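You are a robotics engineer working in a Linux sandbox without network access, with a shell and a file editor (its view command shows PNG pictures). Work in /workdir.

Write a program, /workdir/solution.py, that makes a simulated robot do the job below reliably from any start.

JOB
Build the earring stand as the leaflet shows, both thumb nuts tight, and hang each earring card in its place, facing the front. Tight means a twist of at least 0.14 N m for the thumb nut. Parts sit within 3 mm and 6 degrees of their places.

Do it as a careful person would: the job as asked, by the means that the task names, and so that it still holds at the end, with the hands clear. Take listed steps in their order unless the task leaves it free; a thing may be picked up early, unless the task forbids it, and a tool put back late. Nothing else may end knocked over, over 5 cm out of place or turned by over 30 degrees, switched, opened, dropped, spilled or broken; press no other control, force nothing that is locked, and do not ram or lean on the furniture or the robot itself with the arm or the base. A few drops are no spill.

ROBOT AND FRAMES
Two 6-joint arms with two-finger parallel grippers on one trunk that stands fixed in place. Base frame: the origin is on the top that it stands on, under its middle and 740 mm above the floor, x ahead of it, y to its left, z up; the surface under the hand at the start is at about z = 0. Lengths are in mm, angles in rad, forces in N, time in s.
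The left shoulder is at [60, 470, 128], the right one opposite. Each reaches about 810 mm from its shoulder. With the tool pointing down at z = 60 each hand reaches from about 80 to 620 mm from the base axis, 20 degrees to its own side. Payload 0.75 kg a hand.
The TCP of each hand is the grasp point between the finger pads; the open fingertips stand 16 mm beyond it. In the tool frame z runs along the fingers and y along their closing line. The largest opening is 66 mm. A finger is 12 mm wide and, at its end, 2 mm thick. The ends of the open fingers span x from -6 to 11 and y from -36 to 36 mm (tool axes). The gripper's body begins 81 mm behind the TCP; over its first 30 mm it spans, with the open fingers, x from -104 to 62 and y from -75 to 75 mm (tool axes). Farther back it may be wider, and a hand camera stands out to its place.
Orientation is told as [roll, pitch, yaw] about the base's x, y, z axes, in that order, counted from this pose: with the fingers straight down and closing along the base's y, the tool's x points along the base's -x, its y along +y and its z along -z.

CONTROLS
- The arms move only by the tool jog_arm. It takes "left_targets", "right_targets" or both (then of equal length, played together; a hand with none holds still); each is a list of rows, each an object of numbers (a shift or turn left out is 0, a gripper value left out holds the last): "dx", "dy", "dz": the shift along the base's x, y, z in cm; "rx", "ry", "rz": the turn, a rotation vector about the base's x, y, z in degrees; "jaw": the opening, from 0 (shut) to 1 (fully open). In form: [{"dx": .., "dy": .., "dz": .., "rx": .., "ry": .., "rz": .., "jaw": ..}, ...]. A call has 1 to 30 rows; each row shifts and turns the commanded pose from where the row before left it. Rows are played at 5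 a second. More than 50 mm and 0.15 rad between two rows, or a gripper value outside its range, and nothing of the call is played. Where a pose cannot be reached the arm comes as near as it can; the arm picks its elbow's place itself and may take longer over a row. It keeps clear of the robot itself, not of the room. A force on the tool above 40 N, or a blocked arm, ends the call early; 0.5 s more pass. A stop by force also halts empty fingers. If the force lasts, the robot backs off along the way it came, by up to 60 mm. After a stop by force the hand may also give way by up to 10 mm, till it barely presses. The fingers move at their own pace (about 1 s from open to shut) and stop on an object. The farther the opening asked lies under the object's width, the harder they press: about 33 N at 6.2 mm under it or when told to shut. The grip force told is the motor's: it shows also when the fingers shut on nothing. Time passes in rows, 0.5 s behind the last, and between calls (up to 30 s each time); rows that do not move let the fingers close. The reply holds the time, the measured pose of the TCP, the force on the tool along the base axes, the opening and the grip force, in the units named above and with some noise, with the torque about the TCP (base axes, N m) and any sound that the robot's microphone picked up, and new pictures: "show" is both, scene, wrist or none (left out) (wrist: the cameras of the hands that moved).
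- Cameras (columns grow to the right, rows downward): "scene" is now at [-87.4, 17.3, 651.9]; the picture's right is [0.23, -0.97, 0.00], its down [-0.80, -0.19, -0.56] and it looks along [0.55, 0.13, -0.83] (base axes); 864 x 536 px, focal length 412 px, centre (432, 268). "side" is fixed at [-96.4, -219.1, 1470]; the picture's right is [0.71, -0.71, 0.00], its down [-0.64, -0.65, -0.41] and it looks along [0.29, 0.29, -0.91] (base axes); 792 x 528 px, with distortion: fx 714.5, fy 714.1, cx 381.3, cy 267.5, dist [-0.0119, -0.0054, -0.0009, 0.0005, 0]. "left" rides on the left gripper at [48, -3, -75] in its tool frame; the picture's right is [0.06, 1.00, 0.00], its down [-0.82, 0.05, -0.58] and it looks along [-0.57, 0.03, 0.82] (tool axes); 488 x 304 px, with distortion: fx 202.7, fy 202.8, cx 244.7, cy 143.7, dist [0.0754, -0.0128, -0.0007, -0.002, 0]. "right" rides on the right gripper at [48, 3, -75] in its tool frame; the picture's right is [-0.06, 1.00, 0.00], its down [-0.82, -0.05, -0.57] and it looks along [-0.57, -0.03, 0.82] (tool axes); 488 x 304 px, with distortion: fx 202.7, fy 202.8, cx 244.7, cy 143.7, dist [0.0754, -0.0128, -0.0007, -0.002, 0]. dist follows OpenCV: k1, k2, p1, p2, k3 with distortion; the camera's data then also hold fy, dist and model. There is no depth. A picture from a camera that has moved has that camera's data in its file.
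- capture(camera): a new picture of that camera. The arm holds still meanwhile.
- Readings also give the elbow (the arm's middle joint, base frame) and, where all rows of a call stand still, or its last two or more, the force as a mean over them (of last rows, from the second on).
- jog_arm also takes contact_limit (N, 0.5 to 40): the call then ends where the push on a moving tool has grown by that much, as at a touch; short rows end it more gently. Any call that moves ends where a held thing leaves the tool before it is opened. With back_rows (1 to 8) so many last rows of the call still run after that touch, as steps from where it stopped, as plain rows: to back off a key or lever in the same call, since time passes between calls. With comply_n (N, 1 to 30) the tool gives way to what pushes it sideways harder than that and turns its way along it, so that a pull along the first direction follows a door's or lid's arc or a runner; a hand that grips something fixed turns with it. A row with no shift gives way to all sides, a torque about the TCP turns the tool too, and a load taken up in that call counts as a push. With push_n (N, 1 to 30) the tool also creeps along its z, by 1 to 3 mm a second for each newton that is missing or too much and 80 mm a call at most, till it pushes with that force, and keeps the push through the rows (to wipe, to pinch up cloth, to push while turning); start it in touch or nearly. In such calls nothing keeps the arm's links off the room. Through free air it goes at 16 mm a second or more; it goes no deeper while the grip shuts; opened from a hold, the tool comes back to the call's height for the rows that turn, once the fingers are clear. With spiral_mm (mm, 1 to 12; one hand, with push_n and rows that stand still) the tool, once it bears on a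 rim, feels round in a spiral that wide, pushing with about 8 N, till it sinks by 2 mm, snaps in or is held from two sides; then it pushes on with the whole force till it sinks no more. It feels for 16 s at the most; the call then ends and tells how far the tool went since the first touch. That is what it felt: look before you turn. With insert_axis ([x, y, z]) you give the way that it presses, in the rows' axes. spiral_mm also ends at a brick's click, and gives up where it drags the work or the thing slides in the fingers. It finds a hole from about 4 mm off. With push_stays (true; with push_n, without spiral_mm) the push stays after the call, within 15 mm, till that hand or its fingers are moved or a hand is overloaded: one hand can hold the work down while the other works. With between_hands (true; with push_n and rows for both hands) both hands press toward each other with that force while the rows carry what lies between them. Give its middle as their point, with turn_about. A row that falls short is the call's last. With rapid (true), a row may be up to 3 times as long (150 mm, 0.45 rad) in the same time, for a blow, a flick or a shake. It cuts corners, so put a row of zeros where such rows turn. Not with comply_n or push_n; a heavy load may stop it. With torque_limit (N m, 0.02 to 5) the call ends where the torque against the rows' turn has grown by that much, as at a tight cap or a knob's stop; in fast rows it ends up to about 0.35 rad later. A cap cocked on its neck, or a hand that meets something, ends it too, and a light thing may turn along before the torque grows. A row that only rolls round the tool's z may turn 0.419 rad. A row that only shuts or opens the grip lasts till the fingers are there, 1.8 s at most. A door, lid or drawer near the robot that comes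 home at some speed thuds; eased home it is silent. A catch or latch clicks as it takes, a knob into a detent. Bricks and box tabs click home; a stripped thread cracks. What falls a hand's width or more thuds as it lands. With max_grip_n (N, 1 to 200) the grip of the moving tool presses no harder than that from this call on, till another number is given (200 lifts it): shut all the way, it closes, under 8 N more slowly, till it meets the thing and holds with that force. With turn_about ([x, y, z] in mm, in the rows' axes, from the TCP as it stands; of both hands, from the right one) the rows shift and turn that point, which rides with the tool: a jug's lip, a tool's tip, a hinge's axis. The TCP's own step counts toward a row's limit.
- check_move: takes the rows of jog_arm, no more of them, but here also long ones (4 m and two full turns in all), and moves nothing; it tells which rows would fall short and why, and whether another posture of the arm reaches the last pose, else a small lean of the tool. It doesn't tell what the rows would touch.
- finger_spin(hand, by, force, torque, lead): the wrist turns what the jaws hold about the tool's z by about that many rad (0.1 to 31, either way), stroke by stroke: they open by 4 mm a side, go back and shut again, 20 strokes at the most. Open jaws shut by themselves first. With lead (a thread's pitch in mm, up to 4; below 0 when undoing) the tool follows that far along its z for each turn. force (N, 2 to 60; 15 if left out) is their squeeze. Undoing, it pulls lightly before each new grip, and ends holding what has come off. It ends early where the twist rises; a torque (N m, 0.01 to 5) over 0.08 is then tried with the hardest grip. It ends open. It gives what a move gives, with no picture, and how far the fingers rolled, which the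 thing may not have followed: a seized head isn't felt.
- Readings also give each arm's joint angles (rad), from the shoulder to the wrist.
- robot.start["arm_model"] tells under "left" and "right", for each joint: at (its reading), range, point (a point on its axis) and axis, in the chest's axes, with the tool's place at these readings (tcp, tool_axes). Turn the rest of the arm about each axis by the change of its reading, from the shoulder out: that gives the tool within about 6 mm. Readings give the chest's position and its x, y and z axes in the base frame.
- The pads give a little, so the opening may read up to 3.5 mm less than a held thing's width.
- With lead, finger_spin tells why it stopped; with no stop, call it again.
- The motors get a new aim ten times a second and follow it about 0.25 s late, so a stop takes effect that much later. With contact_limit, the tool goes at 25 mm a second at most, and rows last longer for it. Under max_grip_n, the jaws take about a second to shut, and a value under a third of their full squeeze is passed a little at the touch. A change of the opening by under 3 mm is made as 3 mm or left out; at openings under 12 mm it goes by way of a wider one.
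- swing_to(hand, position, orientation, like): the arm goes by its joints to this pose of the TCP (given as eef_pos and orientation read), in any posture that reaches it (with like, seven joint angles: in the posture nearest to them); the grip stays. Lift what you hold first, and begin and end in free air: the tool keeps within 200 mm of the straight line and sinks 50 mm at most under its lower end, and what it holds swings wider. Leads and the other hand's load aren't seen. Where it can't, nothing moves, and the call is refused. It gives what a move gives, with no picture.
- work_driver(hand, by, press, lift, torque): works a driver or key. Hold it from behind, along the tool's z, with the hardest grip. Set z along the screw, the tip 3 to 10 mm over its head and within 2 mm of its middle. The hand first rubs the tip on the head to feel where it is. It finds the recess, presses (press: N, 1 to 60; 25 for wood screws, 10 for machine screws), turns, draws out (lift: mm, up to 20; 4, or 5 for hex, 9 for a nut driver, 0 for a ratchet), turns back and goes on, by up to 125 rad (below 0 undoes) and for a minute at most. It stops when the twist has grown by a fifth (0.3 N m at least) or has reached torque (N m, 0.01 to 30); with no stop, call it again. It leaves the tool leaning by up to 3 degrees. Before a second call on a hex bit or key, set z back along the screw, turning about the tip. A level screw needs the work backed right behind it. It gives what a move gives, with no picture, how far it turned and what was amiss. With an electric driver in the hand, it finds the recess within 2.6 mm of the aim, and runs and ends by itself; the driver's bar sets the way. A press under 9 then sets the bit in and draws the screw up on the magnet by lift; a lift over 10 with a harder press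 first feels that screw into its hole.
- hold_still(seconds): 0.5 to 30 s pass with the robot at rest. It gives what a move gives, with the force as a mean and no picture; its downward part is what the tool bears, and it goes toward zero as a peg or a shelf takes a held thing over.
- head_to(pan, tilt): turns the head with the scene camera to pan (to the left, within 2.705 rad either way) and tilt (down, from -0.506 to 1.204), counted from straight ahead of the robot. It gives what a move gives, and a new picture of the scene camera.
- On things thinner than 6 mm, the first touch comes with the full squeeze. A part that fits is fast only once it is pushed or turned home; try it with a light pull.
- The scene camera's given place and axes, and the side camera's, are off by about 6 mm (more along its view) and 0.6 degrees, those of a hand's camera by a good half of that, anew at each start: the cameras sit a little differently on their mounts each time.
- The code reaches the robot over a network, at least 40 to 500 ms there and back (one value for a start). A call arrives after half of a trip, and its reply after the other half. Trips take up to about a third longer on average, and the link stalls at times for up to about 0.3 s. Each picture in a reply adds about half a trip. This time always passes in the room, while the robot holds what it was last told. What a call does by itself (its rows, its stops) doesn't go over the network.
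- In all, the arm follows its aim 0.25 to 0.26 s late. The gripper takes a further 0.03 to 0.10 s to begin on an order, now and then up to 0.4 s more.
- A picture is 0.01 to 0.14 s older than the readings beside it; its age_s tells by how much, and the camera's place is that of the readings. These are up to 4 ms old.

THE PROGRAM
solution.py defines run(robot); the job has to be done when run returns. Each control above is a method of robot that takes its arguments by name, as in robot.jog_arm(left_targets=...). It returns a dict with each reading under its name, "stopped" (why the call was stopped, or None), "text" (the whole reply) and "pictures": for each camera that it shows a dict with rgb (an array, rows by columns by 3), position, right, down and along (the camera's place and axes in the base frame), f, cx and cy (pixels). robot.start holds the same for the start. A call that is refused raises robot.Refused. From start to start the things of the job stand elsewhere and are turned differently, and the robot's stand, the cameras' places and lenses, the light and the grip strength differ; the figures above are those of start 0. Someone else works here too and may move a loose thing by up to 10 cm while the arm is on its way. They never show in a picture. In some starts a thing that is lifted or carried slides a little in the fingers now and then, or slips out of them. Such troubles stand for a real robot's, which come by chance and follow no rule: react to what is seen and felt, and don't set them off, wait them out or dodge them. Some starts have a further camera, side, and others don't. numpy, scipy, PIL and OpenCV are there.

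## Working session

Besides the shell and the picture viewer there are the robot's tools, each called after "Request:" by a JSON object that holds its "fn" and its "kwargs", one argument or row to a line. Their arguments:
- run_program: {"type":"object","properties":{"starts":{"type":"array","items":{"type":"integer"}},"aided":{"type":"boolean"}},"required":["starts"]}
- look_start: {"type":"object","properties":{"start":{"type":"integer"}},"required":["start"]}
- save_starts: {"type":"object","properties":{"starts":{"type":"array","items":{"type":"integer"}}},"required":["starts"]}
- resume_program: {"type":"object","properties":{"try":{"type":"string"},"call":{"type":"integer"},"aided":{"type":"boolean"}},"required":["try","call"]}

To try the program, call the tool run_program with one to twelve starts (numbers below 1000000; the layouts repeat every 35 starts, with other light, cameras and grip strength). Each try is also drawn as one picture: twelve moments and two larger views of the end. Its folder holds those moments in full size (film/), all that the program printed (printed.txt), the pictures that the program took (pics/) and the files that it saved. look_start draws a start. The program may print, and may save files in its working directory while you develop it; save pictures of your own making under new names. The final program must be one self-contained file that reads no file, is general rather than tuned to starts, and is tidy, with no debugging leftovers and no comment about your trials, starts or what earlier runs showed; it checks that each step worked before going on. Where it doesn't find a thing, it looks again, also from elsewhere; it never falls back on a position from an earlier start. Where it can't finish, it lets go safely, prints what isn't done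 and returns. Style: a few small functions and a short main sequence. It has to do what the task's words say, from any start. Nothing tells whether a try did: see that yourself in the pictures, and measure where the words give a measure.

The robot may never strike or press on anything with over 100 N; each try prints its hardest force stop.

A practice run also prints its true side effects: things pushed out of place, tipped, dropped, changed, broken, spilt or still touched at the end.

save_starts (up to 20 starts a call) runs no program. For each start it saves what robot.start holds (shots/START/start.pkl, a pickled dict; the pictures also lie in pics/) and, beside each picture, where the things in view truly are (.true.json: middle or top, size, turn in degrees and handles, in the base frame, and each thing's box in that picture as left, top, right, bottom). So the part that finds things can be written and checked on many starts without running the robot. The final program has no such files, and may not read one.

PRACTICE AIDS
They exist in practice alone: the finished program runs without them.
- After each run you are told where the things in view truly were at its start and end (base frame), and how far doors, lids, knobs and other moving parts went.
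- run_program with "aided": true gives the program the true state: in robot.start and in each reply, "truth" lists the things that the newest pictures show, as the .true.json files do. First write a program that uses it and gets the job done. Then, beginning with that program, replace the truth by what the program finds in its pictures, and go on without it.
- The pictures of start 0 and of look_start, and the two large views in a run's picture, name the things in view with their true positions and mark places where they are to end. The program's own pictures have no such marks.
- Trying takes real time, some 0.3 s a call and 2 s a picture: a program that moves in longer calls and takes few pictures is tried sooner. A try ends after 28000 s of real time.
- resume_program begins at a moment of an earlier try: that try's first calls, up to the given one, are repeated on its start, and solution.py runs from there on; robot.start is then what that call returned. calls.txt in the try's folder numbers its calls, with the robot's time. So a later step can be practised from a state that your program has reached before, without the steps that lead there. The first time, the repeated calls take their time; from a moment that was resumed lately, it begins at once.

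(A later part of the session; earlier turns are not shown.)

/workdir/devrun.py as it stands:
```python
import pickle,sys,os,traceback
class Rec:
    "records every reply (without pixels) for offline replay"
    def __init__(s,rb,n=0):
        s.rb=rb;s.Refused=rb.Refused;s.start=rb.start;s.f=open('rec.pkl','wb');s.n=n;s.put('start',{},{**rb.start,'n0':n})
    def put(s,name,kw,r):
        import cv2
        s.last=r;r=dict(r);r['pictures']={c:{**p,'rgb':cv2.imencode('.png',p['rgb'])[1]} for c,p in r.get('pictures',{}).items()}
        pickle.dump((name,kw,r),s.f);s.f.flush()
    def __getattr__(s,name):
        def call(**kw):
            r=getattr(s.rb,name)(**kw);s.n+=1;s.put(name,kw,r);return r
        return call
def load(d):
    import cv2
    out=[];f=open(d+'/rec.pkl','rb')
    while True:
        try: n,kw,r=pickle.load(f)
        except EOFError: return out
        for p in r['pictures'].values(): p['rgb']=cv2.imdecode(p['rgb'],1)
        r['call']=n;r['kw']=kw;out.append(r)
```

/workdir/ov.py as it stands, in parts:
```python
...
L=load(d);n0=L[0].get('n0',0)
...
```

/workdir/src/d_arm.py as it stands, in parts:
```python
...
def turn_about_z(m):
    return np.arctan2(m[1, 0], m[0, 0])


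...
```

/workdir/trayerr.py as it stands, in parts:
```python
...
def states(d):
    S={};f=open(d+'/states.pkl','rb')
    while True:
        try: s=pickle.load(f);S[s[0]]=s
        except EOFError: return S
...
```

```bash
cd /workdir && cat src/p_main.py; cat devcell.py; cat exp_vise.py; cat lg.py; cat ov.py
```

```text
# ---------------------------------------------------------------- the job

def fit_side(cell, side, x):
    bring_upright(cell, side)
    if side.frame != "tool":
        take_side(cell, side)
        park_vise(cell)
    seat_side(cell, side, x)


def fit_nut(cell, nut, x):
    if nut.frame != "stand":
        bring_upright(cell, nut)
        if nut.frame != "tool":
            take_nut(cell, nut)
        start_nut(cell, nut, x)
    tighten_nut(cell, nut, x)


def fit_bar(cell, bar, y, z):
    for _ in range(4):
        bring_upright(cell, bar)
        if bar.frame != "tool":
            bar.at, grip, bar.seat = bar_grip(cell, bar, pose((0, y, TOP + z - 14)))
            take_bar(cell, bar, grip)
            park_vise(cell)
        seat_bar(cell, bar, bar.seat)
        if bar_is_seated(cell, bar, bar.seat):
            bar.at = bar.seat
            return
    raise Trouble(f"the {bar.name} does not sit in both notches")


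def fit_card(cell, card, seat):
    for _ in range(4):
        bring_upright(cell, card)
        if card.frame != "tool":
            take_card(cell, card, card_grip(cell, card, seat))
            park_vise(cell)
        hang_card(cell, card, seat)
        if card_is_hung(cell, card, seat):
            return
    raise Trouble(f"the {card.name} card does not hang in its place")


def straighten_row(cell, cards, seats):
    for depth in (4, 5.5, 7, 7):
        inspect(cell, seats[1][:3, 3] - (0, 0, 15), (90,))
        for card in cards:
            cell.locate(card, spread((1, 1, 0.5), (4, 0.5, 0.5)), 0.3)
        if depth > 4 and np.median([tilt(card.at) for card in cards]) < 3.5:
            return
        for card, seat in zip(cards, seats):
            set_card_back(cell, card, seat, depth)
    raise Trouble("a row of cards does not hang straight")


def look_round(cell):
    """Takes the hand out of the way and finds the stand, the rack and the tray anew."""
    cell.travel(pose((200, 640, 270)) @ DOWN)
    view = head_view(cell)
    for frame in World.FLAT:
        known = cell.world.where(frame)
        m = find(view, shape_of(cell, frame), known[:2, 3], 130, seen_from(cell, view, frame), 1.0)
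        if m is not None and norm(to_vec(inv(known) @ m) / (22, 22, 99, 1, 1, 0.1)) > 1:
            print("MOVED", frame, d6(inv(known) @ m).round())
            cell.world.put(frame, m, 8, 1.5)
            cell.travel(looking_at(m[:3, 3], 250, np.degrees(cell.arm.bearing(m[:3, 3])), 65))
            cell.look(frame)


def regroup(cell, part):
    """After a trouble: notes whether the part is still in a hand, and where to look for it if not."""
    here = cell.world.where()[:3, 3]
    if part and part.frame == "tool" and cell.arm.width < 0.5:
        part.frame, part.at = part.taken_from
        back = cell.middle(part) - here
        part.sought_at = here + unit(back) * min(norm(back), 110)
    cell.go(cell.world.where() @ pose((0, 0, -25)))
    cell.right.grip(0 if cell.right.width < 10 else cell.right.width)
    if 0.5 < cell.right.width < 10:
        look_closely(cell, part, [])
        return
    cell.travel(pose((300, 300, 300)) @ DOWN)
    park_vise(cell)
    look_round(cell)
    if part and part.frame != "tool" and part.sought_at is None and (part.name, part.frame) != ("nut", "stand"):
        part.sought_at = cell.middle(part)


def attempt(cell, step, *arguments):
    part = arguments[0] if arguments and isinstance(arguments[0], Part) else None
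    for k in range(TRIES):
        try:
            if k:
                regroup(cell, part)
            return step(cell, *arguments)
        except (Trouble, cell.robot.Refused) as trouble:
            print("Trouble:", trouble)
    raise Trouble("gave up")


def steps(cell):
    sides, cards = (SIDE_X, -SIDE_X), {colour: cell.named(colour) for colour in CARDS}
    job = [*[(fit_side, side, x) for side, x in zip(cell.named("side"), sides)],
           *[(fit_nut, nut, x) for nut, x in zip(cell.named("nut"), sides)],
           *[(fit_bar, bar, y, z) for bar, (y, z) in zip(cell.named("rail") + cell.named("sign"), NOTCHES)],
           (fetch_tray,)]
    for row in (2, 1, 0):
        hung, seats = [cards[colour].pop(0) for colour in CARD_ROWS[row]], [card_seat(column, row) for column in range(3)]
        job += [*[(fit_card, card, seat) for card, seat in zip(hung, seats)], (straighten_row, hung, seats)]
    return job + [(return_tray,), (inspect, (0, 14, 100), (90, -90), 200)]


def run(robot):
    cell = Cell(robot)
    try:
        survey(cell)
        for step in steps(cell):
            attempt(cell, *step)
    except (Trouble, robot.Refused) as trouble:
        print("Not finished:", trouble)
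"development harness: logging, overlays, checkpoints"
import sys; sys.path.insert(0,'/workdir')
import dev,copy
from dev import *
from devrun import Rec
from exlib import aim
P=lambda t:pose(t['centre'][:2]+[0],(0,0,t['yaw']))
def log(*a):
    with open('log.txt','a') as f: print(*a,file=f)
def d6(m): v=to_vec(m);return np.r_[v[:3],np.degrees(v[3:])]
_look,_observe,_locate,_follow,_grip=Cell.look,Cell.observe,Cell.locate,Arm.follow,Arm.grip
def snap(c):
    W=c.world
    pickle.dump((c.robot.n,W.where('camera'),W.where(),c.arm.width,[(p.name,p.frame,c.where(p)) for p in c.parts]),open('states.pkl','ab'))
def look(c,*frames):
    out=_look(c,*frames);snap(c);return out
def observe(c,frame,*a,**k):
    W=c.world;g=inv(W.where())@W.where(frame);r=_observe(c,frame,*a,**k);e=difference(inv(g),inv(W.where(frame))@W.where())
    log(c.robot.n,'  observe',frame,'%.2f'%r,-e[:3].round(1),-np.degrees(e[3:]).round(1));return r
def locate(c,part,*a,**k):
    g=part.at;r=_locate(c,part,*a,**k);log(c.robot.n,'  locate',part.name,part.frame,r,'%.2f/%d'%(dev.LAST.share,dev.LAST.count),d6(inv(g)@part.at).round(1));snap(c);return r
def follow(a,path,*b,**k):
    _follow(a,path,*b,**k)
    if len(path):
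        e=difference(a.chain(a.q)[0],a.chain(path[-1])[0])
        log(a.robot.n,a.hand[0],'t%.0f'%a.reply['time'],'rows',len(path),a.chain(a.q)[0][:3,3].round(),'err',e[:3].round(1),np.degrees(e[3:]).round(1),'F',a.reply[a.hand+'_force'],'w',a.width,a.reply['stopped'] or '')
_send=Arm.send
def send(a,rows,**k):
    r=_send(a,rows,**k);t=[l for l in a.reply['text'].split('\n') if 'heard' in l]
    if t or not r or (rows and all(x.get('dx',0)==0 for x in rows) and sum(x.get('rz',0) for x in rows)<-1): log(a.robot.n,'send t%.0f'%a.reply['time'],'j6 %.0f twist %.2f'%(np.degrees(a.q[5]),a.twist()),a.width,(a.reply['stopped'] or '')[:75],*t)
    return r
Arm.send=send
def grip(a,*b,**k):
    _grip(a,*b,**k);log(a.robot.n,'grip',b,a.width,a.reply[a.hand+'_finger_force'])
_fit=Fit.__init__
def fit(f,*a,**k): _fit(f,*a,**k);dev.LAST=f
Fit.__init__=fit
Cell.look,Cell.observe,Cell.locate,Arm.follow,Arm.grip=look,observe,locate,follow,grip
def checkpoint(c,tag,quiet=False):
    rb=c.robot;n=rb.n;c.robot=c.arm.robot=None;v,c.view=c.view,None
    if hasattr(c,'right'): c.right.robot=None
    pickle.dump((n,c),open('cp_%s.pkl'%tag,'wb'));c.robot=c.arm.robot=rb;c.view=v
    if hasattr(c,'right'): c.right.robot=rb
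    if not quiet: print('checkpoint',tag,n)
def restore(robot,d,tag):
    n,c=pickle.load(open('/workdir/runs/%s/cp_%s.pkl'%(d,tag),'rb'));rb=Rec(robot,n);c.robot=c.arm.robot=rb
    W=c.world
    if len(W.x)==35:
        k=np.r_[:26,26,27,31,32,33,37,38,39,43];x,cov=np.zeros(56),np.zeros((56,56));W.origins={}
        for j,f in enumerate(W.FLAT):
            v=W.x[26+3*j:29+3*j];W.origins[f]=from_vec([v[0],v[1],0,0,0,v[2]]);T=np.eye(35);T[26+3*j:28+3*j,26+3*j:28+3*j]=W.origins[f][:2,:2].T;W.cov=T@W.cov@T.T
        x[:26]=W.x[:26];cov[np.ix_(k,k)]=W.cov;W.x,W.cov=x,cov
    if not hasattr(c,'right'):
        rb.start={**pickle.load(open('/workdir/runs/%s/rec.pkl'%d,'rb'))[2],**rb.start};c.right=Arm(rb,'right')
        c.world.put('vise',VISE,0,0);c.add('vise',WRIST,'vise');note_vise(c)
        for p in c.parts: p.taken_from=p.sought_at=None
    if hasattr(c,'right'): c.right.robot=rb
    return c
TRAY_ORDER=(('black','cream','teal'),('cream','pink','black'),('black','teal','pink'))
slot=lambda i,j:pose((56*i,56*j,6),(-1.3,0,0))@pose((0,3.15,48.4))
def aided_cell(robot):
    rb=Rec(robot);c=Cell(rb);c.right=Arm(rb,'right');T=rb.start['truth']
    by=lambda n:[t for t in T if t['name']==n]
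    c.world.put('stand',P(by('earring stand base')[0]),3,1)
    c.world.put('rack',P(min(by('stepped side'),key=lambda t:t['centre'][1])),3,1)
    cards=by('earring card');c.world.put('tray',pose([*np.mean([t['centre'][:2] for t in cards],0),0],(0,0,cards[0]['yaw']))@pose((0,-3,0)),3,1)
    c.add('base',BASE,'stand');c.add('rack',RACK,'rack');c.add('tray',TRAY,'tray')
    for x in (0,-40): c.add('side',SIDE,'rack',pose((x,-2,16)))
    for x in (114,88,62): c.add('rail',RAIL,'rack',pose((x,-8,22),(0,0,90)))
    c.add('sign',SIGN,'rack',pose((36,-8,22),(0,0,90)))
    for j,r in enumerate(TRAY_ORDER):
        for i,k in enumerate(r): c.add(k,CARDS[k],'tray',slot(i-1,j-1))
    return c
def right_to(c,m,**k):
    a=c.right;a.follow(a.paced([a.posture(m)],35),**k)
def show(c,t,d,az,el):
    try: right_to(c,aim(t,d,az,el,18),show='wrist')
    except Trouble: log('unreachable show')
def calib(c):
    S=c.world.where('stand')
    c.travel(aim(S[:3,3],260,0,75,15));c.look('tool','stand','rack','tray')
    c.travel(aim(S[:3,3],230,60,70,15),jaw=35);c.look('tool','stand','rack')
    c.travel(aim(S[:3,3],240,-80,70,15),jaw=66);c.look('stand','tray')
def watch(rb):
    "logs true jumps of things between pictures (aided runs)"
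    put=rb.put;last={}
    def put2(name,kw,r):
        put(name,kw,r)
        for t in r.get('truth') or []:
            if t['name']=='earring stand base':
                p=np.r_[t['centre'][:2],t['yaw']]
                if 'p' in last and norm(p-last['p'])>3: log(rb.n,'TRUE base moved',(p-last['p']).round())
                last['p']=p
    rb.put=put2;return rb
NAMES={'side':'stepped side','rail':'card rail','sign':'stall sign',**{k:'earring card' for k in CARDS}}
def dump(c,part,far,near,found):
    T=[t for t in c.robot.last.get('truth') or [] if t['name']==NAMES.get(part.name)];m=c.where(part);p=c.middle(part)
    V=lambda S:[(cv2.imencode('.png',s.view.rgb)[1],s.view.valid,s.view.focal,s.view.centre,s.view.pose) for s in S]
    pickle.dump(dict(name=part.name,far=V(far),near=V(near),centre=part.sought_at,m=m,found=found,truth=T,tool=inv(c.world.where('camera'))@c.world.where(),parts=[(q.name,q.frame,c.where(q)) for q in c.parts if q is not part],right=c.right.width),open('search_%d.pkl'%c.robot.n,'wb'))
    t=min(T,key=lambda t:norm(p-t['centre'])) if T else None
    log(c.robot.n,'NEAR',part.name,len(near),[round(float(s),2) for s,_ in found],p.round(),'tilt %.0f'%tilt(m),'TRUE',t and ((p-t['centre']).round(),t['tilt']))
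dev.DUMP=dump
def main(robot,start=None,until=99,TRIES=5,ks=None,before=None):
    import traceback
    out=[]
    def say(*a):
        log(c.robot.n,*a)
        if a[0]=='Trouble:': out.append('%d:%s'%(k,str(a[1]).replace('a move was cut short: stopped in row','')[:44]))
    dev.print=say;dev.d6=d6;dev.TRIES=TRIES;k=0
    try:
        if start:
            c=restore(robot,*start);watch(c.robot);k=start[1]
        else: c=Cell(watch(Rec(robot)));survey(c)
        S=steps(c)
        for k in ks or range(k,min(until,len(S))):
            log(c.robot.n,'STEP',k,S[k][0].__name__);checkpoint(c,k,quiet=True)
            if before: before(c,k)
            attempt(c,*S[k])
        out.append('DONE')
    except Trouble as e: out.append('FAILED %d@%d'%(k,c.robot.n))
    except Exception as e: log(traceback.format_exc());out.append('CRASH %d %r'%(k,e))
    print(out)
"dev: injected drops at the given steps, with recovery"
from devcell import *
import devcell,traceback
INJ={'on':None}
_travel=Cell.travel
def travel(c,target,jaw=None,**k):
    if INJ['on'] is not None and any(p.frame=='tool' for p in c.parts): INJ['now']=INJ['on'];INJ['on']=None
    return _travel(c,target,jaw,**k)
Cell.travel=travel
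_fol=Arm.follow
def follow(a,path,*b,**k):
    if INJ.get('now') is not None:
        d=np.cumsum(norm(np.diff([a.chain(q)[0][:3,3] for q in [a.goal,*path]],axis=0),axis=1))
        j=min(int(np.searchsorted(d,INJ['now'])),len(path)-3);INJ['now']=None
        rows=a.rows(path[:j+4])+[{}]*3
        j=max(j-1,0);rows[j].update(opening(a.width+10));rows[min(j+5,len(rows)-1)].update(opening(0))
        a.send(rows+[{}]*4);a.goal=a.q
        raise Trouble('injected drop')
    return _fol(a,path,*b,**k)
Arm.follow=follow
def main(robot,plan):
    "plan: start -> (steps, {step: mm along the travel})"
    s=int(os.getcwd().split('start')[-1]);ks,drop=plan[s]
    def before(c,k): INJ['on']=drop.get(k)
    devcell.main(robot,ks=ks,before=before,TRIES=4)
"lg.py RUN from to [filter-out regex]: compact log"
import sys,glob,re
d=glob.glob('/workdir/runs/%s_start%s'%tuple((sys.argv[1]+':*').split(':')[:2]))[0];a,b=int(sys.argv[2]),int(sys.argv[3]);skip=sys.argv[4] if len(sys.argv)>4 else 'observe tool|grip'
n=0;tw=[]
for l in open(d+'/log.txt'):
    m=re.match(r'(\d+) ',l)
    if m: n=int(m[1])
    if not a<=n<=b or re.search(skip,l): continue
    m=re.match(r'\d+ send t\d+ j6 \S+ twist (\S+) (\S+) $',l)
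    if m: tw.append(m[1][-3:]+('' if float(m[2])>20 else '/'+m[2]));continue
    if tw: print('   tw',*tw);tw=[]
    l=re.sub(r'(?<=[\[ ])-?0\.(?=[ \]])','0',l);l=re.sub(r'\. ',' ',l);l=re.sub(r'\s+',' ',l).replace('[ ','[').replace(' ]',']').replace('.]',']').replace(', ',' ').replace('observe','ob').replace('locate','lo').replace('rows ','r').replace(' l t',' t')
    print(l[:170])
"ov.py RUN [calls...] : hand pictures with the program's belief drawn over them"
from dev import *
from devrun import load
d=glob.glob('runs/%s_start%s'%tuple((sys.argv[1]+':*').split(':')[:2]))[0];args=[a for a in sys.argv[2:] if '=' not in a];opt=dict(a.split('=') for a in sys.argv[2:] if '=' in a)
S={};f=open(d+'/states.pkl','rb')
while True:
    try: s=pickle.load(f);S[s[0]]=s
    except EOFError: break
L=load(d);n0=L[0].get('n0',0)
SH={'base':BASE,'rack':RACK,'tray':TRAY,'side':SIDE,'rail':RAIL,'sign':SIGN,'nut':NUT,**CARDS}
ims=[];s=int(opt.get('s',2));crop=eval(opt.get('crop','None'))
for n in ([int(a) for a in args] or sorted(S)):
    r=L[n-n0]
    if n in S and 'left' in r['pictures']:
        _,cam,tool_,w,parts=S[n];v=View(r['pictures']['left']);v.pose=cam;B=[(SH[k],inv(cam)@m) for k,fr,m in parts if k in SH]
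        d_=v.draw(B+[(fingers(w),inv(cam)@tool_)])
        im=cv2.resize(np.clip(v.rgb*float(opt.get('g',1.2)),0,255).astype(np.uint8),None,fx=s,fy=s,interpolation=cv2.INTER_CUBIC)
        for (sh,m),(k,fr,_) in zip(B,[p for p in parts if p[0] in SH]):
            if opt.get('raw'): break
            for u in v.pixels(place(m,v.edge_points(sh,m,d_,step=3 if s<4 else 1.5)[0])):
                x,y=np.rint((u+.5)*s-.5).astype(int)
                if 0<=x<im.shape[1]-1 and 0<=y<im.shape[0]-1: im[y:y+1+(s>2),x:x+1+(s>2)]=(255,0,255) if fr=='tool' else (0,255,255)
        im=im[::-1,::-1]
    elif not r['pictures']: continue
    else:
        k=list(r['pictures'])[0];im=r['pictures'][k]['rgb'];im=cv2.resize(im if k=='scene' else im[::-1,::-1],None,fx=s,fy=s,interpolation=cv2.INTER_CUBIC)
    if crop: im=im[crop[1]*s:crop[3]*s,crop[0]*s:crop[2]*s]
    im=im.copy();cv2.putText(im,str(n),(3,20),0,.7,(255,0,0),2);ims.append(im)
save(tile(ims,int(opt.get('c',2))))
```

```bash
cd /workdir && for s in 16 17 18 20 22 23 25; do echo "== $s"; grep -E "STEP|NEAR|FAR|HOLD|Trouble|MOVED|TRUE" runs/038_start$s/log.txt | cut -c1-220; done
```

```text
== 16
9 STEP 0 fit_side
15 Trouble: injected drop
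32 FAR [1.19, 1.2, 0.25, 0.57, 0.24, -0.01, 0.57, 0.56, 0.11, 0.24, 0.5]
43 NEAR side 5 [1.24, 0.5, 0.45, 0.32, 1.23, 1.09, 0.82, 0.73, 0.43, 0.51, 0.59, 0.46, 0.56, 0.49] [358. 478.  84.] tilt 0 TRUE (array([-4.,  4.,  0.]), 0)
58 STEP 1 fit_side
64 Trouble: injected drop
81 FAR [0.15, 0.65, 0.07, 0.05, 0.12, 0.68, 0.16, 0.68, 0.19, 0.38, 0.51]
92 NEAR side 5 [0.38, 0.35, 0.37, 0.38, 0.39, 0.17, 0.41, 0.42, 0.31, 0.48, 0.39, 0.48, 0.57, 0.38] [467. 288.  66.] tilt 90 TRUE (array([ -3.,  67., -18.]), 0)
105 FAR [0.2, 0.42, 0.38, 0.66, 0.1, 0.45, 0.35, 0.5, 0.02, 0.47, 0.48]
116 NEAR side 5 [0.56, 0.15, 0.53, 0.18, 0.59, 0.31, 0.52, 0.52, 0.36, 0.45, 0.35, 0.56, 0.38, 0.77] [384. 449.  10.] tilt 90 TRUE (array([-86., 228., -74.]), 0)
116 HOLD 57 40 (array([ 0., 44., -8.]), 9, (np.float64(4.2688682312579694e-07), 90))
137 Trouble: the side is not between the fingers
154 FAR [0.96, 0.08, 0.49, 0.05, 0.43, 0.66, 0.58, 0.7, 0.14, 0.34, 0.25]
165 NEAR side 5 [0.76, 0.24, 0.38, 0.7, 0.25, 0.49, 0.33, 0.73, 0.98, 0.86, 0.32, 0.24, 0.54, 0.57] [365. 432.   5.] tilt 94 TRUE (array([-105.,  211.,  -79.]), 0)
165 HOLD 147 21 (array([  0.,  77., 132.]), 4, (np.float64(4.2688682312579694e-07), 90))
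165 Trouble: the side lies where it cannot be gripped
183 FAR [0.54, 0.08, 0.16, 0.02, 0.28, 0.09, 0.45, 0.52, 0.51, 0.36, 0.43]
194 NEAR side 5 [0.17, 0.16, -0.21, 0.1, 0.46, 0.27, 0.24, 0.46, 0.23, 0.07, 0.16, 0.65, 0.44, 0.42] [381. 447.   9.] tilt 91 TRUE (array([-89., 226., -75.]), 0)
207 FAR [0.56, 0.06, 0.46, 0.41, 0.22, 0.14, 0.53, 0.42, 0.17, 0.53, 0.39]
218 NEAR side 5 [0.28, 0.0, 0.31, 0.2, 0.34, 0.74, 0.43, 0.49, 0.51, 0.42, 0.28, 0.17, 0.12, 0.33] [382. 446.   1.] tilt 95 TRUE (array([-88., 225., -83.]), 0)
231 FAR [0.5, 0.51, 0.43, 0.77, 0.2, 0.45, 0.56, 0.58, 0.56, 0.43, 0.19]
238 NEAR side 3 [0.44, 0.26, 0.43, 0.39, 0.47, 0.41, 0.43, 0.43, 0.48, 0.47, 0.41, 0.28, 0.47, 0.21] [614. 296.   5.] tilt 88 TRUE (array([144.,  75., -79.]), 0)
251 FAR [0.57, 0.66, 0.36, 0.69, 0.37, 0.1, 0.24, 0.14, 0.36, 0.26, 0.23]
257 NEAR side 3 [0.47, 0.35, 0.25, 0.26, 0.22, 0.21, 0.2, 0.56, 0.25, 0.2, 0.6, 0.37, 0.49, 0.04] [629. 298.   0.] tilt 90 TRUE (array([159.,  77., -84.]), 0)
263 FAR [0.6, 0.06, 0.18, 0.17, 0.13, 0.1, 0.21, -0.14, 0.06, 0.13, 0.15]
273 NEAR side 5 [0.06, 0.0, 0.15, 0.29, 0.48, 0.65, 0.57, 0.41, 0.35, 0.24, 0.85, 0.48, 0.27, 0.46] [383. 449.   4.] tilt 91 TRUE (array([-87., 228., -80.]), 0)
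273 HOLD 57 40 (array([ 0., 44., -7.]), 14, (np.float64(0.0), 105))
293 Trouble: the side is not between the fingers
== 17
9 STEP 0 fit_side
15 Trouble: injected drop
32 FAR [1.26, 1.27, 1.25, 0.4, 0.73, 0.3, 0.38, 0.35, 0.37, 0.43, 0.43]
43 NEAR side 5 [1.3, 0.44, 0.37, 0.29, 1.31, 0.79, 0.46, 0.34, 0.45, 0.48, 0.6, 0.39, 0.39, 0.38] [280. 505.  84.] tilt 0 TRUE (array([ 0.,  3., -0.]), 0)
57 STEP 1 fit_side
63 Trouble: injected drop
81 FAR [0.14, 1.03, 0.97, 0.31, 0.39, 0.49, 0.56, 0.55, 0.09, 0.39, 0.24]
92 NEAR side 5 [1.07, 0.18, 0.32, 0.29, 1.07, 1.07, 0.98, 0.37, 0.6, 0.38, 0.34, 0.42, 0.43, 0.39] [395. 379.  36.] tilt 88 TRUE (array([ 0.,  2., -0.]), 88)
92 HOLD 113 40 (array([ 0., 44., -8.]), 24, (np.float64(0.0), -75))
92 Trouble: the side lies where it cannot be gripped
110 FAR [1.0, 1.0, 1.0, 0.99, 0.2, 0.21, 0.01, 0.46, 0.01, 0.39, 0.44]
121 NEAR side 5 [1.06, 0.19, 0.29, 0.23, 1.06, 0.96, 0.44, 0.42, 0.25, 0.3, 0.31, 0.57, 0.28, 0.16] [395. 379.  36.] tilt 88 TRUE (array([ 0.,  2., -0.]), 88)
121 HOLD 114 40 (array([ 0., 44., -8.]), 24, (np.float64(0.0), -75))
121 Trouble: the side lies where it cannot be gripped
139 FAR [1.0, 1.01, 1.02, 0.75, 0.47, 0.48, 0.32, 0.51, 0.47, 0.25, 0.4]
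150 NEAR side 5 [1.05, 0.19, 0.32, 0.24, 1.06, 0.97, 0.84, 0.75, 0.34, 0.22, 0.26, 0.35, 0.36, 0.25] [395. 379.  36.] tilt 88 TRUE (array([ 0.,  2., -0.]), 88)
150 HOLD 117 40 (array([ 0., 44., -8.]), 24, (np.float64(0.0), -75))
150 Trouble: the side lies where it cannot be gripped
== 18
9 STEP 0 fit_side
54 Trouble: a side does not go onto its stud
111 Trouble: a side does not go onto its stud
135 Trouble: the stand is not where it was
148 Trouble: the stand is not where it was
== 20
9 STEP 0 fit_side
23 STEP 2 fit_nut
31 Trouble: injected drop
49 FAR [0.3, 1.19, 1.15, 1.17, 1.21, 1.17, 1.18, 1.21, 1.22, 1.17, 1.2]
60 NEAR nut 5 [1.16, 0.8, 0.8, 1.15, 1.14, 1.15, 1.15, 1.16, 1.17, 1.14, 1.18, 1.14, 1.16, 1.14] [240.  84.   7.] tilt 3 TRUE None
== 22
9 STEP 0 fit_side
30 STEP 1 fit_side
45 STEP 6 fit_bar
66 STEP 8 fetch_tray
76 STEP 9 fit_card
84 Trouble: injected drop
102 FAR [1.41, 1.36, 1.36, 0.76, 0.99, 1.19, 0.98, 0.87, 0.97, 0.77, 0.59]
113 NEAR black 5 [1.46, 0.77, 0.99, 1.03, 1.47, 1.47, 1.01, 1.03, 0.99, 1.38, 0.95, 0.69, 0.75, 0.64] [305.  13.  31.] tilt 6 TRUE (array([-11.,  -3.,   0.]), 4)
130 STEP 10 fit_card
141 Trouble: injected drop
159 FAR [0.68, 1.37, 0.86, 1.37, 0.91, 0.95, 0.58, 0.93, 0.84, 0.77, 0.65]
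170 NEAR cream 5 [1.28, 0.54, 0.38, 0.91, 1.28, 0.79, 0.81, 0.89, 0.85, 0.64, 0.34, 0.36, 0.62, 0.57] [346.  16.  39.] tilt 28 TRUE (array([-10.,  -4.,  -1.]), 28)
170 HOLD 12 36 (array([ 0., -2., -3.]), 2, (np.float64(4.2688682312579694e-07), -30))
210 Trouble: the cream card does not go onto its rail
222 Trouble: the cream card is not on its rail
240 FAR [0.6, 0.08, 0.05, 0.74, 0.89, 0.47, 0.5, 0.9, 0.41, 0.45, 0.57]
251 NEAR cream 5 [1.0, 0.61, 0.73, 0.61, 1.11, 0.61, 0.59, 0.61, 0.61, 0.62, 0.69, 0.64, 0.64, 0.61] [354. 356.  37.] tilt 46 TRUE (array([-7., -4.,  1.]), 46)
251 HOLD 6 36 (array([ 0., -2., -3.]), 1, (np.float64(4.2688682312579694e-07), 45))
297 NEAR cream 5 [1.27, 0.32, 0.55, 0.94] [203.  54. 260.] tilt 2 TRUE (array([-10.,  -1.,  -1.]), 1)
== 23
9 STEP 0 fit_side
23 STEP 1 fit_side
37 STEP 6 fit_bar
58 STEP 8 fetch_tray
66 STEP 9 fit_card
74 Trouble: injected drop
92 FAR [0.41, 1.1, 1.25, 1.25, 1.06, 1.03, 0.9, 0.92, 0.93]
100 NEAR black 3 [1.12, 0.43, 0.87, 0.82, 1.15, 0.85, 0.74, 0.75, 0.85, 0.82] [290.  85.   3.] tilt 82 TRUE (array([ 3., -2.,  0.]), 80)
100 HOLD 33 36 (array([ 0., -1., -3.]), 9, (np.float64(2.036736730693573), -90))
146 NEAR black 5 [1.42, 0.81, 0.92, 1.08] [217.  56. 251.] tilt 3 TRUE (array([ 4., -4., -1.]), 3)
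175 Trouble: the black card does not go onto its rail
199 Trouble: the black card does not go onto its rail
224 STEP 10 fit_card
233 Trouble: injected drop
238 MOVED tray [-18. -16.   1.  -1.   0. -10.]
252 FAR [1.07, 1.32, 1.3, 1.2, 0.68, 1.23, 0.72, 0.65, 1.14, 0.6, 0.55]
263 NEAR cream 5 [1.37, 0.52, 0.69, 1.16, 1.36, 1.35, 1.05, 0.99, 1.11, 0.87, 0.67, 0.57, 0.66, 0.52] [218.  -1.  41.] tilt 8 TRUE (array([ 5., -3., -1.]), 7)
== 25
9 STEP 0 fit_side
24 STEP 1 fit_side
39 STEP 4 fit_bar
50 Trouble: injected drop
68 FAR [1.29, 1.04, 1.12, 0.47, 0.46, 0.5, 1.18, 1.32, 1.19, 1.3, 1.16]
79 NEAR rail 5 [1.45, 1.37, 1.36, 1.45, 1.46, 1.46, 1.45, 1.45, 1.47, 1.46, 1.34, 1.37, 1.37, 1.33] [317. 415.  32.] tilt 1 TRUE (array([-4.,  7., -0.]), 0)
101 STEP 5 fit_bar
110 Trouble: injected drop
128 FAR [0.79, 1.34, 1.31, 1.32, 1.3, 1.27, 0.76, 0.85, 0.6, 0.92, 1.02]
139 NEAR rail 5 [1.36, 1.28, 1.32, 1.36, 1.36, 1.34, 1.39, 1.34, 1.32, 1.32, 1.29, 0.94, 0.91, 0.8] [331. 427.  40.] tilt 0 TRUE (array([-3.,  7.,  0.]), 0)
```

```bash
cd /workdir && python3 lg.py 038:18 0 60; ls runs/038_start18 runs/038_start18/film
```

```text
1 r t4 r15 [328 -447 240] err [-2.2 3.1 -0.1] [-0.1 -0.2 0.1] F [1.8 0.7 0.9] w 66.0 
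2 t8 r15 [200 639 270] err [0.1 -0.5 0.2] [0.1 -0.3 -0.4] F [0.2 1.4 1.2] w 66.0 
4 t29 r18 [408 191 164] err [1.7 0.6 -1.1] [0.1 0.4 0.5] F [-1.9 2.3 -0.1] w 66.0 
5 ob stand 0.88 [7.6 -3.5 -0.2] [-0.3 -1.1 -5.3] 
5 ob rack 0.75 [-3.2 12.1 0] [0.1 0.2 -1.3] 
5 ob tray 0.69 [-0.3 14.2 0.5] [-0.9 -0.1 -0.3] 
6 t33 r11 [411 177 165] err [-0.7 1.6 -0.3] [-0.1 -0.1 -0.1] F [-0.8 1.4 -1.1] w 35.1 
7 ob stand 0.62 [0.3 -1.5 0.9] [-0.2 0 0.3] 
7 ob rack 0.70 [-0.3 -0.3 -0.5] [0.3 0 0.2] 
8 t38 r20 [425 219 162] err [0.6 0.3 -2.9] [-0.1 0.3 0.1] F [2.2 -1.2 0.1] w 66.0 
9 ob stand 0.64 [0.3 -2.2 -1.3] [-0.4 -0.1 -0.1] 
9 ob tray 0.67 [1.1 0.8 -0.4] [0.1 0.2 0.4] 
9 STEP 0 fit_side 
10 t43 r12 [310 475 104] err [1.3 0.2 0.3] [0 0.1 0.3] F [0.1 -0.9 0.8] w 32.1 
11 ob rack 0.73 [3.7 -4 -3.3] [0 0.5 -0.7] 
11 lo side rack True 0.71/191 [-0.1 0 0.1 0.1 0.1 0] 
12 t45 r4 [313 477 75] err [0.3 -0.2 0.1] [0 -0.1 -0.1] F [-0.7 0.2 0.5] w 32.1 
14 t48 r4 [310 476 98] err [-2.1 -0.3 -0.8] [-0.2 0.3 0.5] F [-0.9 0.0 -1.4] w 5.1 
15 t53 r15 [389 128 101] err [0.4 1.7 -0.4] [0 0 0.1] F [-2.7 3.3 -0.2] w 5.1 
16 ob stand 0.41 [0.9 0.2 0.1] [0.1 -0.1 -0.2] 
16 ob stand 0.51 [1.1 1.4 -0.1] [0.1 0 -0.1] 
16 ob stand 0.43 [1 1.9 -0.1] [0 0 0] 
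16 lo side tool True 0.65/136 [0.6 -0.2 0.2 -0.1 -0.1 0.2] 
17 t55 r3 [399 113 95] err [-0.9 2.3 -0.1] [-0.1 0 0.3] F [-2.0 2.0 -1.2] w 5.1 
18 t56 r1 [400 111 95] err [0.4 0.8 -0.1] [0.4 0.1 -0.2] F [-1.6 3.2 -1.6] w 5.1 
19 t58 r4 [402 111 89] err [2.7 0.6 3.5] [-0.1 -0.8 0.3] F [0.8 0.6 7.0] w 5.1 
20 t60 r3 [402 111 89] err [2.8 0.2 10.4] [-0.5 -1 0.4] F [-0.6 3.4 12.4] w 5.1 
21 t62 r4 [403 109 88] err [3.6 -1 10.4] [-0.9 -1.3 -0.2] F [3.0 0.1 9.0] w 5.1 
22 t64 r5 [387 128 96] err [-0.5 -0.5 -5.5] [0.3 0.3 -0.1] F [0.9 -3.4 -0.8] w 5.1 
23 ob stand 0.41 [-0.8 0 0.3] [0.2 -0.1 -0.3] 
23 ob stand 0.51 [-0.4 -0.4 -0.1] [0.1 0.1 -0.3] 
23 ob stand 0.33 [0 0 0] [0 0 0] 
23 lo side tool True 0.62/132 [0.4 -4 -2.6 -4.6 -0.5 0.1] 
24 t66 r3 [400 110 96] err [0.4 -0.2 0.4] [-0.1 -0.2 0] F [-2.7 3.3 -1.5] w 5.1 
25 t68 r5 [401 109 91] err [1.4 -1 5.7] [-0.4 -0.6 0.1] F [2.3 -0.3 5.0] w 5.1 
26 t70 r5 [387 127 99] err [-0.6 -0.6 -2] [0.4 0.1 -0.1] F [2.4 -2.7 -1.1] w 5.1 
27 ob stand 0.74 [-0.1 0.2 0.3] [0.1 -0.1 0] 
27 lo side tool True 0.62/133 [0 -1 -0.8 -1.3 0 0] 
28 t72 r3 [400 110 95] err [0.8 0.2 -0.3] [-0.1 0.1 0.3] F [-1.7 2.3 -1.1] w 5.1 
29 t74 r4 [402 109 89] err [3.2 -0.4 4.1] [-0.4 -0.7 0.2] F [2.1 0.0 4.8] w 5.1 
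30 t76 r5 [387 128 100] err [0.5 0.5 -1.6] [-0.1 0.1 0.1] F [1.7 -2.7 -0.3] w 5.1 
31 ob stand 0.74 [0.1 -0.5 0.2] [0.1 -0.1 0] 
31 lo side tool True 0.60/130 [0.2 -2.9 -2.2 -3.7 -0.2 -0.1] 
32 t78 r3 [399 110 96] err [-0.2 0.3 0.8] [-0.3 0 0] F [-1.0 2.9 -1.0] w 5.1 
33 t80 r5 [401 109 90] err [1.9 -0.2 4.9] [-0.4 -0.5 0.1] F [0.6 0.4 4.5] w 5.1 
34 t82 r5 [387 126 99] err [0.3 -1.1 -1.9] [0.3 0 0.3] F [2.2 -2.2 -1.5] w 5.1 
35 ob stand 0.76 [0.4 0.3 -0.2] [-0.1 0.1 0.3] 
35 lo side tool True 0.61/121 [0.2 -2.1 -1.4 -2.4 -0.1 -0.2] 
36 t85 r3 [399 109 97] err [0.4 -0.2 1.1] [-0.2 0.2 0.2] F [-0.9 1.4 -0.9] w 5.1 
37 t87 r5 [399 109 90] err [1.2 -0.3 4.9] [-0.4 -0.5 0.2] F [0.5 0.2 3.9] w 5.1 
38 t89 r5 [386 127 102] err [-0.4 -0.5 0.1] [0.2 -0.1 0.2] F [1.9 -2.1 -1.6] w 5.1 
39 ob stand 0.73 [0.2 -1.4 0.1] [0 0 0] 
39 lo side tool True 0.61/123 [-0.1 -1.7 -1.2 -2 0 0.2] 
40 t91 r4 [399 110 96] err [-0.5 0.3 0.9] [-0.2 0.1 0.1] F [-0.6 1.1 -1.4] w 5.1 
41 t93 r5 [400 109 90] err [0.6 -0.1 4.7] [-0.6 -0.5 0.1] F [1.1 0.7 4.2] w 5.1 
42 t95 r5 [386 128 101] err [-0.9 0 -0.5] [0.1 0 0.4] F [0.9 -2.3 -0.5] w 5.1 
43 ob stand 0.69 [-0.1 -2.6 0.2] [-0.1 0 0.1] 
43 lo side tool True 0.64/119 [0 -1.8 -1.5 -2.4 0.1 0] 
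44 t98 r4 [401 110 96] err [-0.2 0.6 0.2] [0 0 0.2] F [-2.4 2.8 -0.2] w 5.1 
45 t100 r5 [401 109 87] err [-0.4 -0.9 1.3] [-0.2 -0.2 0.5] F [0.1 0.2 0.6] w 5.1 
46 t101 r3 [401 109 82] err [-0.5 -0.5 3.8] [-0.4 -0.5 0.2] F [0.1 0.0 2.5] w 5.1 
47 t103 r4 [401 109 81] err [-0.2 -0.8 3.1] [-0.1 -0.4 -0.2] F [-2.2 2.2 1.1] w 5.1 
48 t105 r5 [388 128 100] err [-1.7 0.4 -1.8] [0.1 0 -0.1] F [1.6 -2.3 -1.0] w 5.1 
49 ob stand 0.73 [0 -1.4 0.4] [0 -0.1 0.1] 
49 lo side tool True 0.66/119 [-0.1 0.6 0.5 0.7 0 0.1] 
50 t108 r4 [402 110 95] err [-0.4 0.2 0.6] [0.1 -0.2 0] F [-1.9 1.9 -1.3] w 5.1 
51 t110 r5 [402 108 85] err [-1 -1.1 0.7] [-0.2 0.1 0.2] F [-0.8 0.2 -0.3] w 5.1 
52 t111 r3 [403 109 83] err [0 -0.7 4.7] [-0.5 -0.3 0] F [-1.7 0.3 3.6] w 5.1 
53 t113 r4 [403 109 82] err [0.5 -0.3 3.8] [-0.4 -0.5 -0.1] F [-1.1 2.1 0.2] w 5.1 
54 t115 r5 [390 127 100] err [-1.1 -0.6 -1.5] [-0.2 0.2 0] F [1.0 -3.5 -1.2] w 5.1 
54 Trouble: a side does not go onto its stud 
55 t117 r4 [381 128 121] err [-0.5 1.3 -2.1] [0.3 -0.1 0.1] F [0.2 0.2 -2.5] w 5.1 
57 t121 r10 [302 303 302] err [0.2 -1.3 1.7] [0.1 -0.3 0.1] F [1.4 -2.0 1.1] w 5.1 
58 t125 r15 [196 643 268] err [0.6 -1.1 -2.2] [-0.3 0 -0.1] F [0.4 -0.7 -2.0] w 5.1 
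60 t140 r22 [390 130 101] err [-1.3 2.9 0.2] [-0.2 0.1 0.2] F [-1.8 2.2 -0.5] w 5.1 
runs/038_start18:
calls.txt
cp_0.pkl
film
film.png
log.txt
pics
printed.txt
rec.pkl
solution.py
states.pkl

runs/038_start18/film:
00_0s.png
01_29s.png
02_53s.png
03_76s.png
04_95s.png
05_115s.png
06_140s.png
07_164s.png
08_193s.png
09_235s.png
10_277s.png
11_310s.png
```

```bash
cd /workdir && export OMP_NUM_THREADS=1 OPENBLAS_NUM_THREADS=1 && python3 ov.py 038:18 16 23 27 43 49 61 c=2 s=2 crop=100,60,400,304
```

```text
(no output)
```

View /workdir/v/a.png

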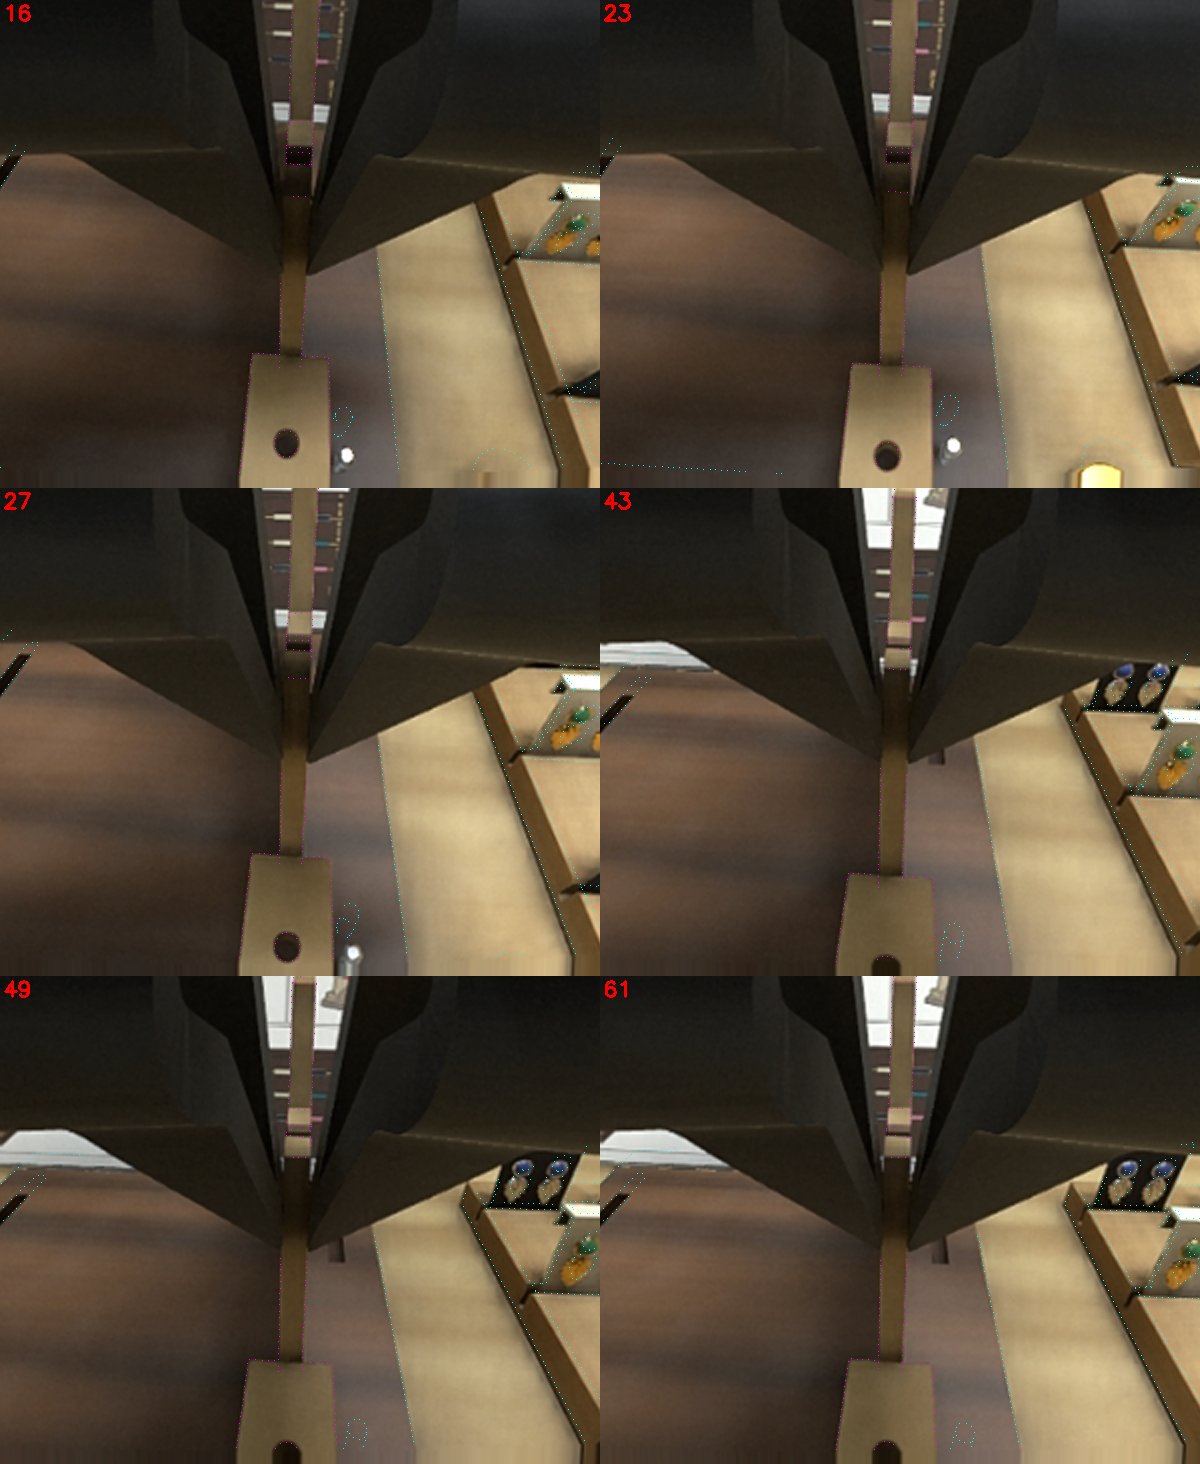

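```bash
cd /workdir && export OMP_NUM_THREADS=1 OPENBLAS_NUM_THREADS=1 && cat > t50.py <<'X'
from dev import *
from devrun import load
d='runs/038_start18';L=load(d)
S={};f=open(d+'/states.pkl','rb')
while True:
    try: s=pickle.load(f);S[s[0]]=s
    except EOFError: break
for n in sorted(S):
    if n>62: break
    t=[t for t in L[n].get('truth') or [] if t['name']=='earring stand base']
    b=[m for k,fr,m in S[n][4] if k=='base'][0]
    print(n,b[:2,3].round(1),round(np.degrees(turn_about_z(b)),1),t and (t[0]['centre'],t[0]['yaw']))
X
python3 t50.py; python3 ov.py 038:18 5 7 9 11 c=2 s=2
```

```text
5 [434.5 188.9] -90.1 ([423.0, 195.0, 18.0], -90.0)
7 [435.5 187.3] -89.8 ([423.0, 195.0, 18.0], -90.0)
9 [434.7 187.6] -89.7 ([423.0, 195.0, 18.0], -90.0)
11 [432.7 190.9] -89.9 ([423.0, 195.0, 18.0], -90.0)
16 [431.9 192. ] -89.9 ([423.0, 195.0, 18.0], -90.0)
23 [432.2 191.8] -89.6 ([423.0, 195.0, 18.0], -90.0)
27 [432.1 191.5] -89.6 ([423.0, 195.0, 18.0], -90.0)
31 [432.8 191.4] -89.6 ([423.0, 195.0, 18.0], -90.0)
35 [432.9 191.8] -89.9 ([423.0, 195.0, 18.0], -90.0)
39 [434.1 192.1] -89.9 ([423.0, 195.0, 18.0], -90.0)
43 [436.4 192.1] -90.0 ([423.0, 195.0, 18.0], -90.0)
49 [437.7 191.8] -90.0 ([423.0, 195.0, 18.0], -90.0)
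61 [437.9 191.8] -89.7 ([423.0, 195.0, 18.0], -90.0)
```

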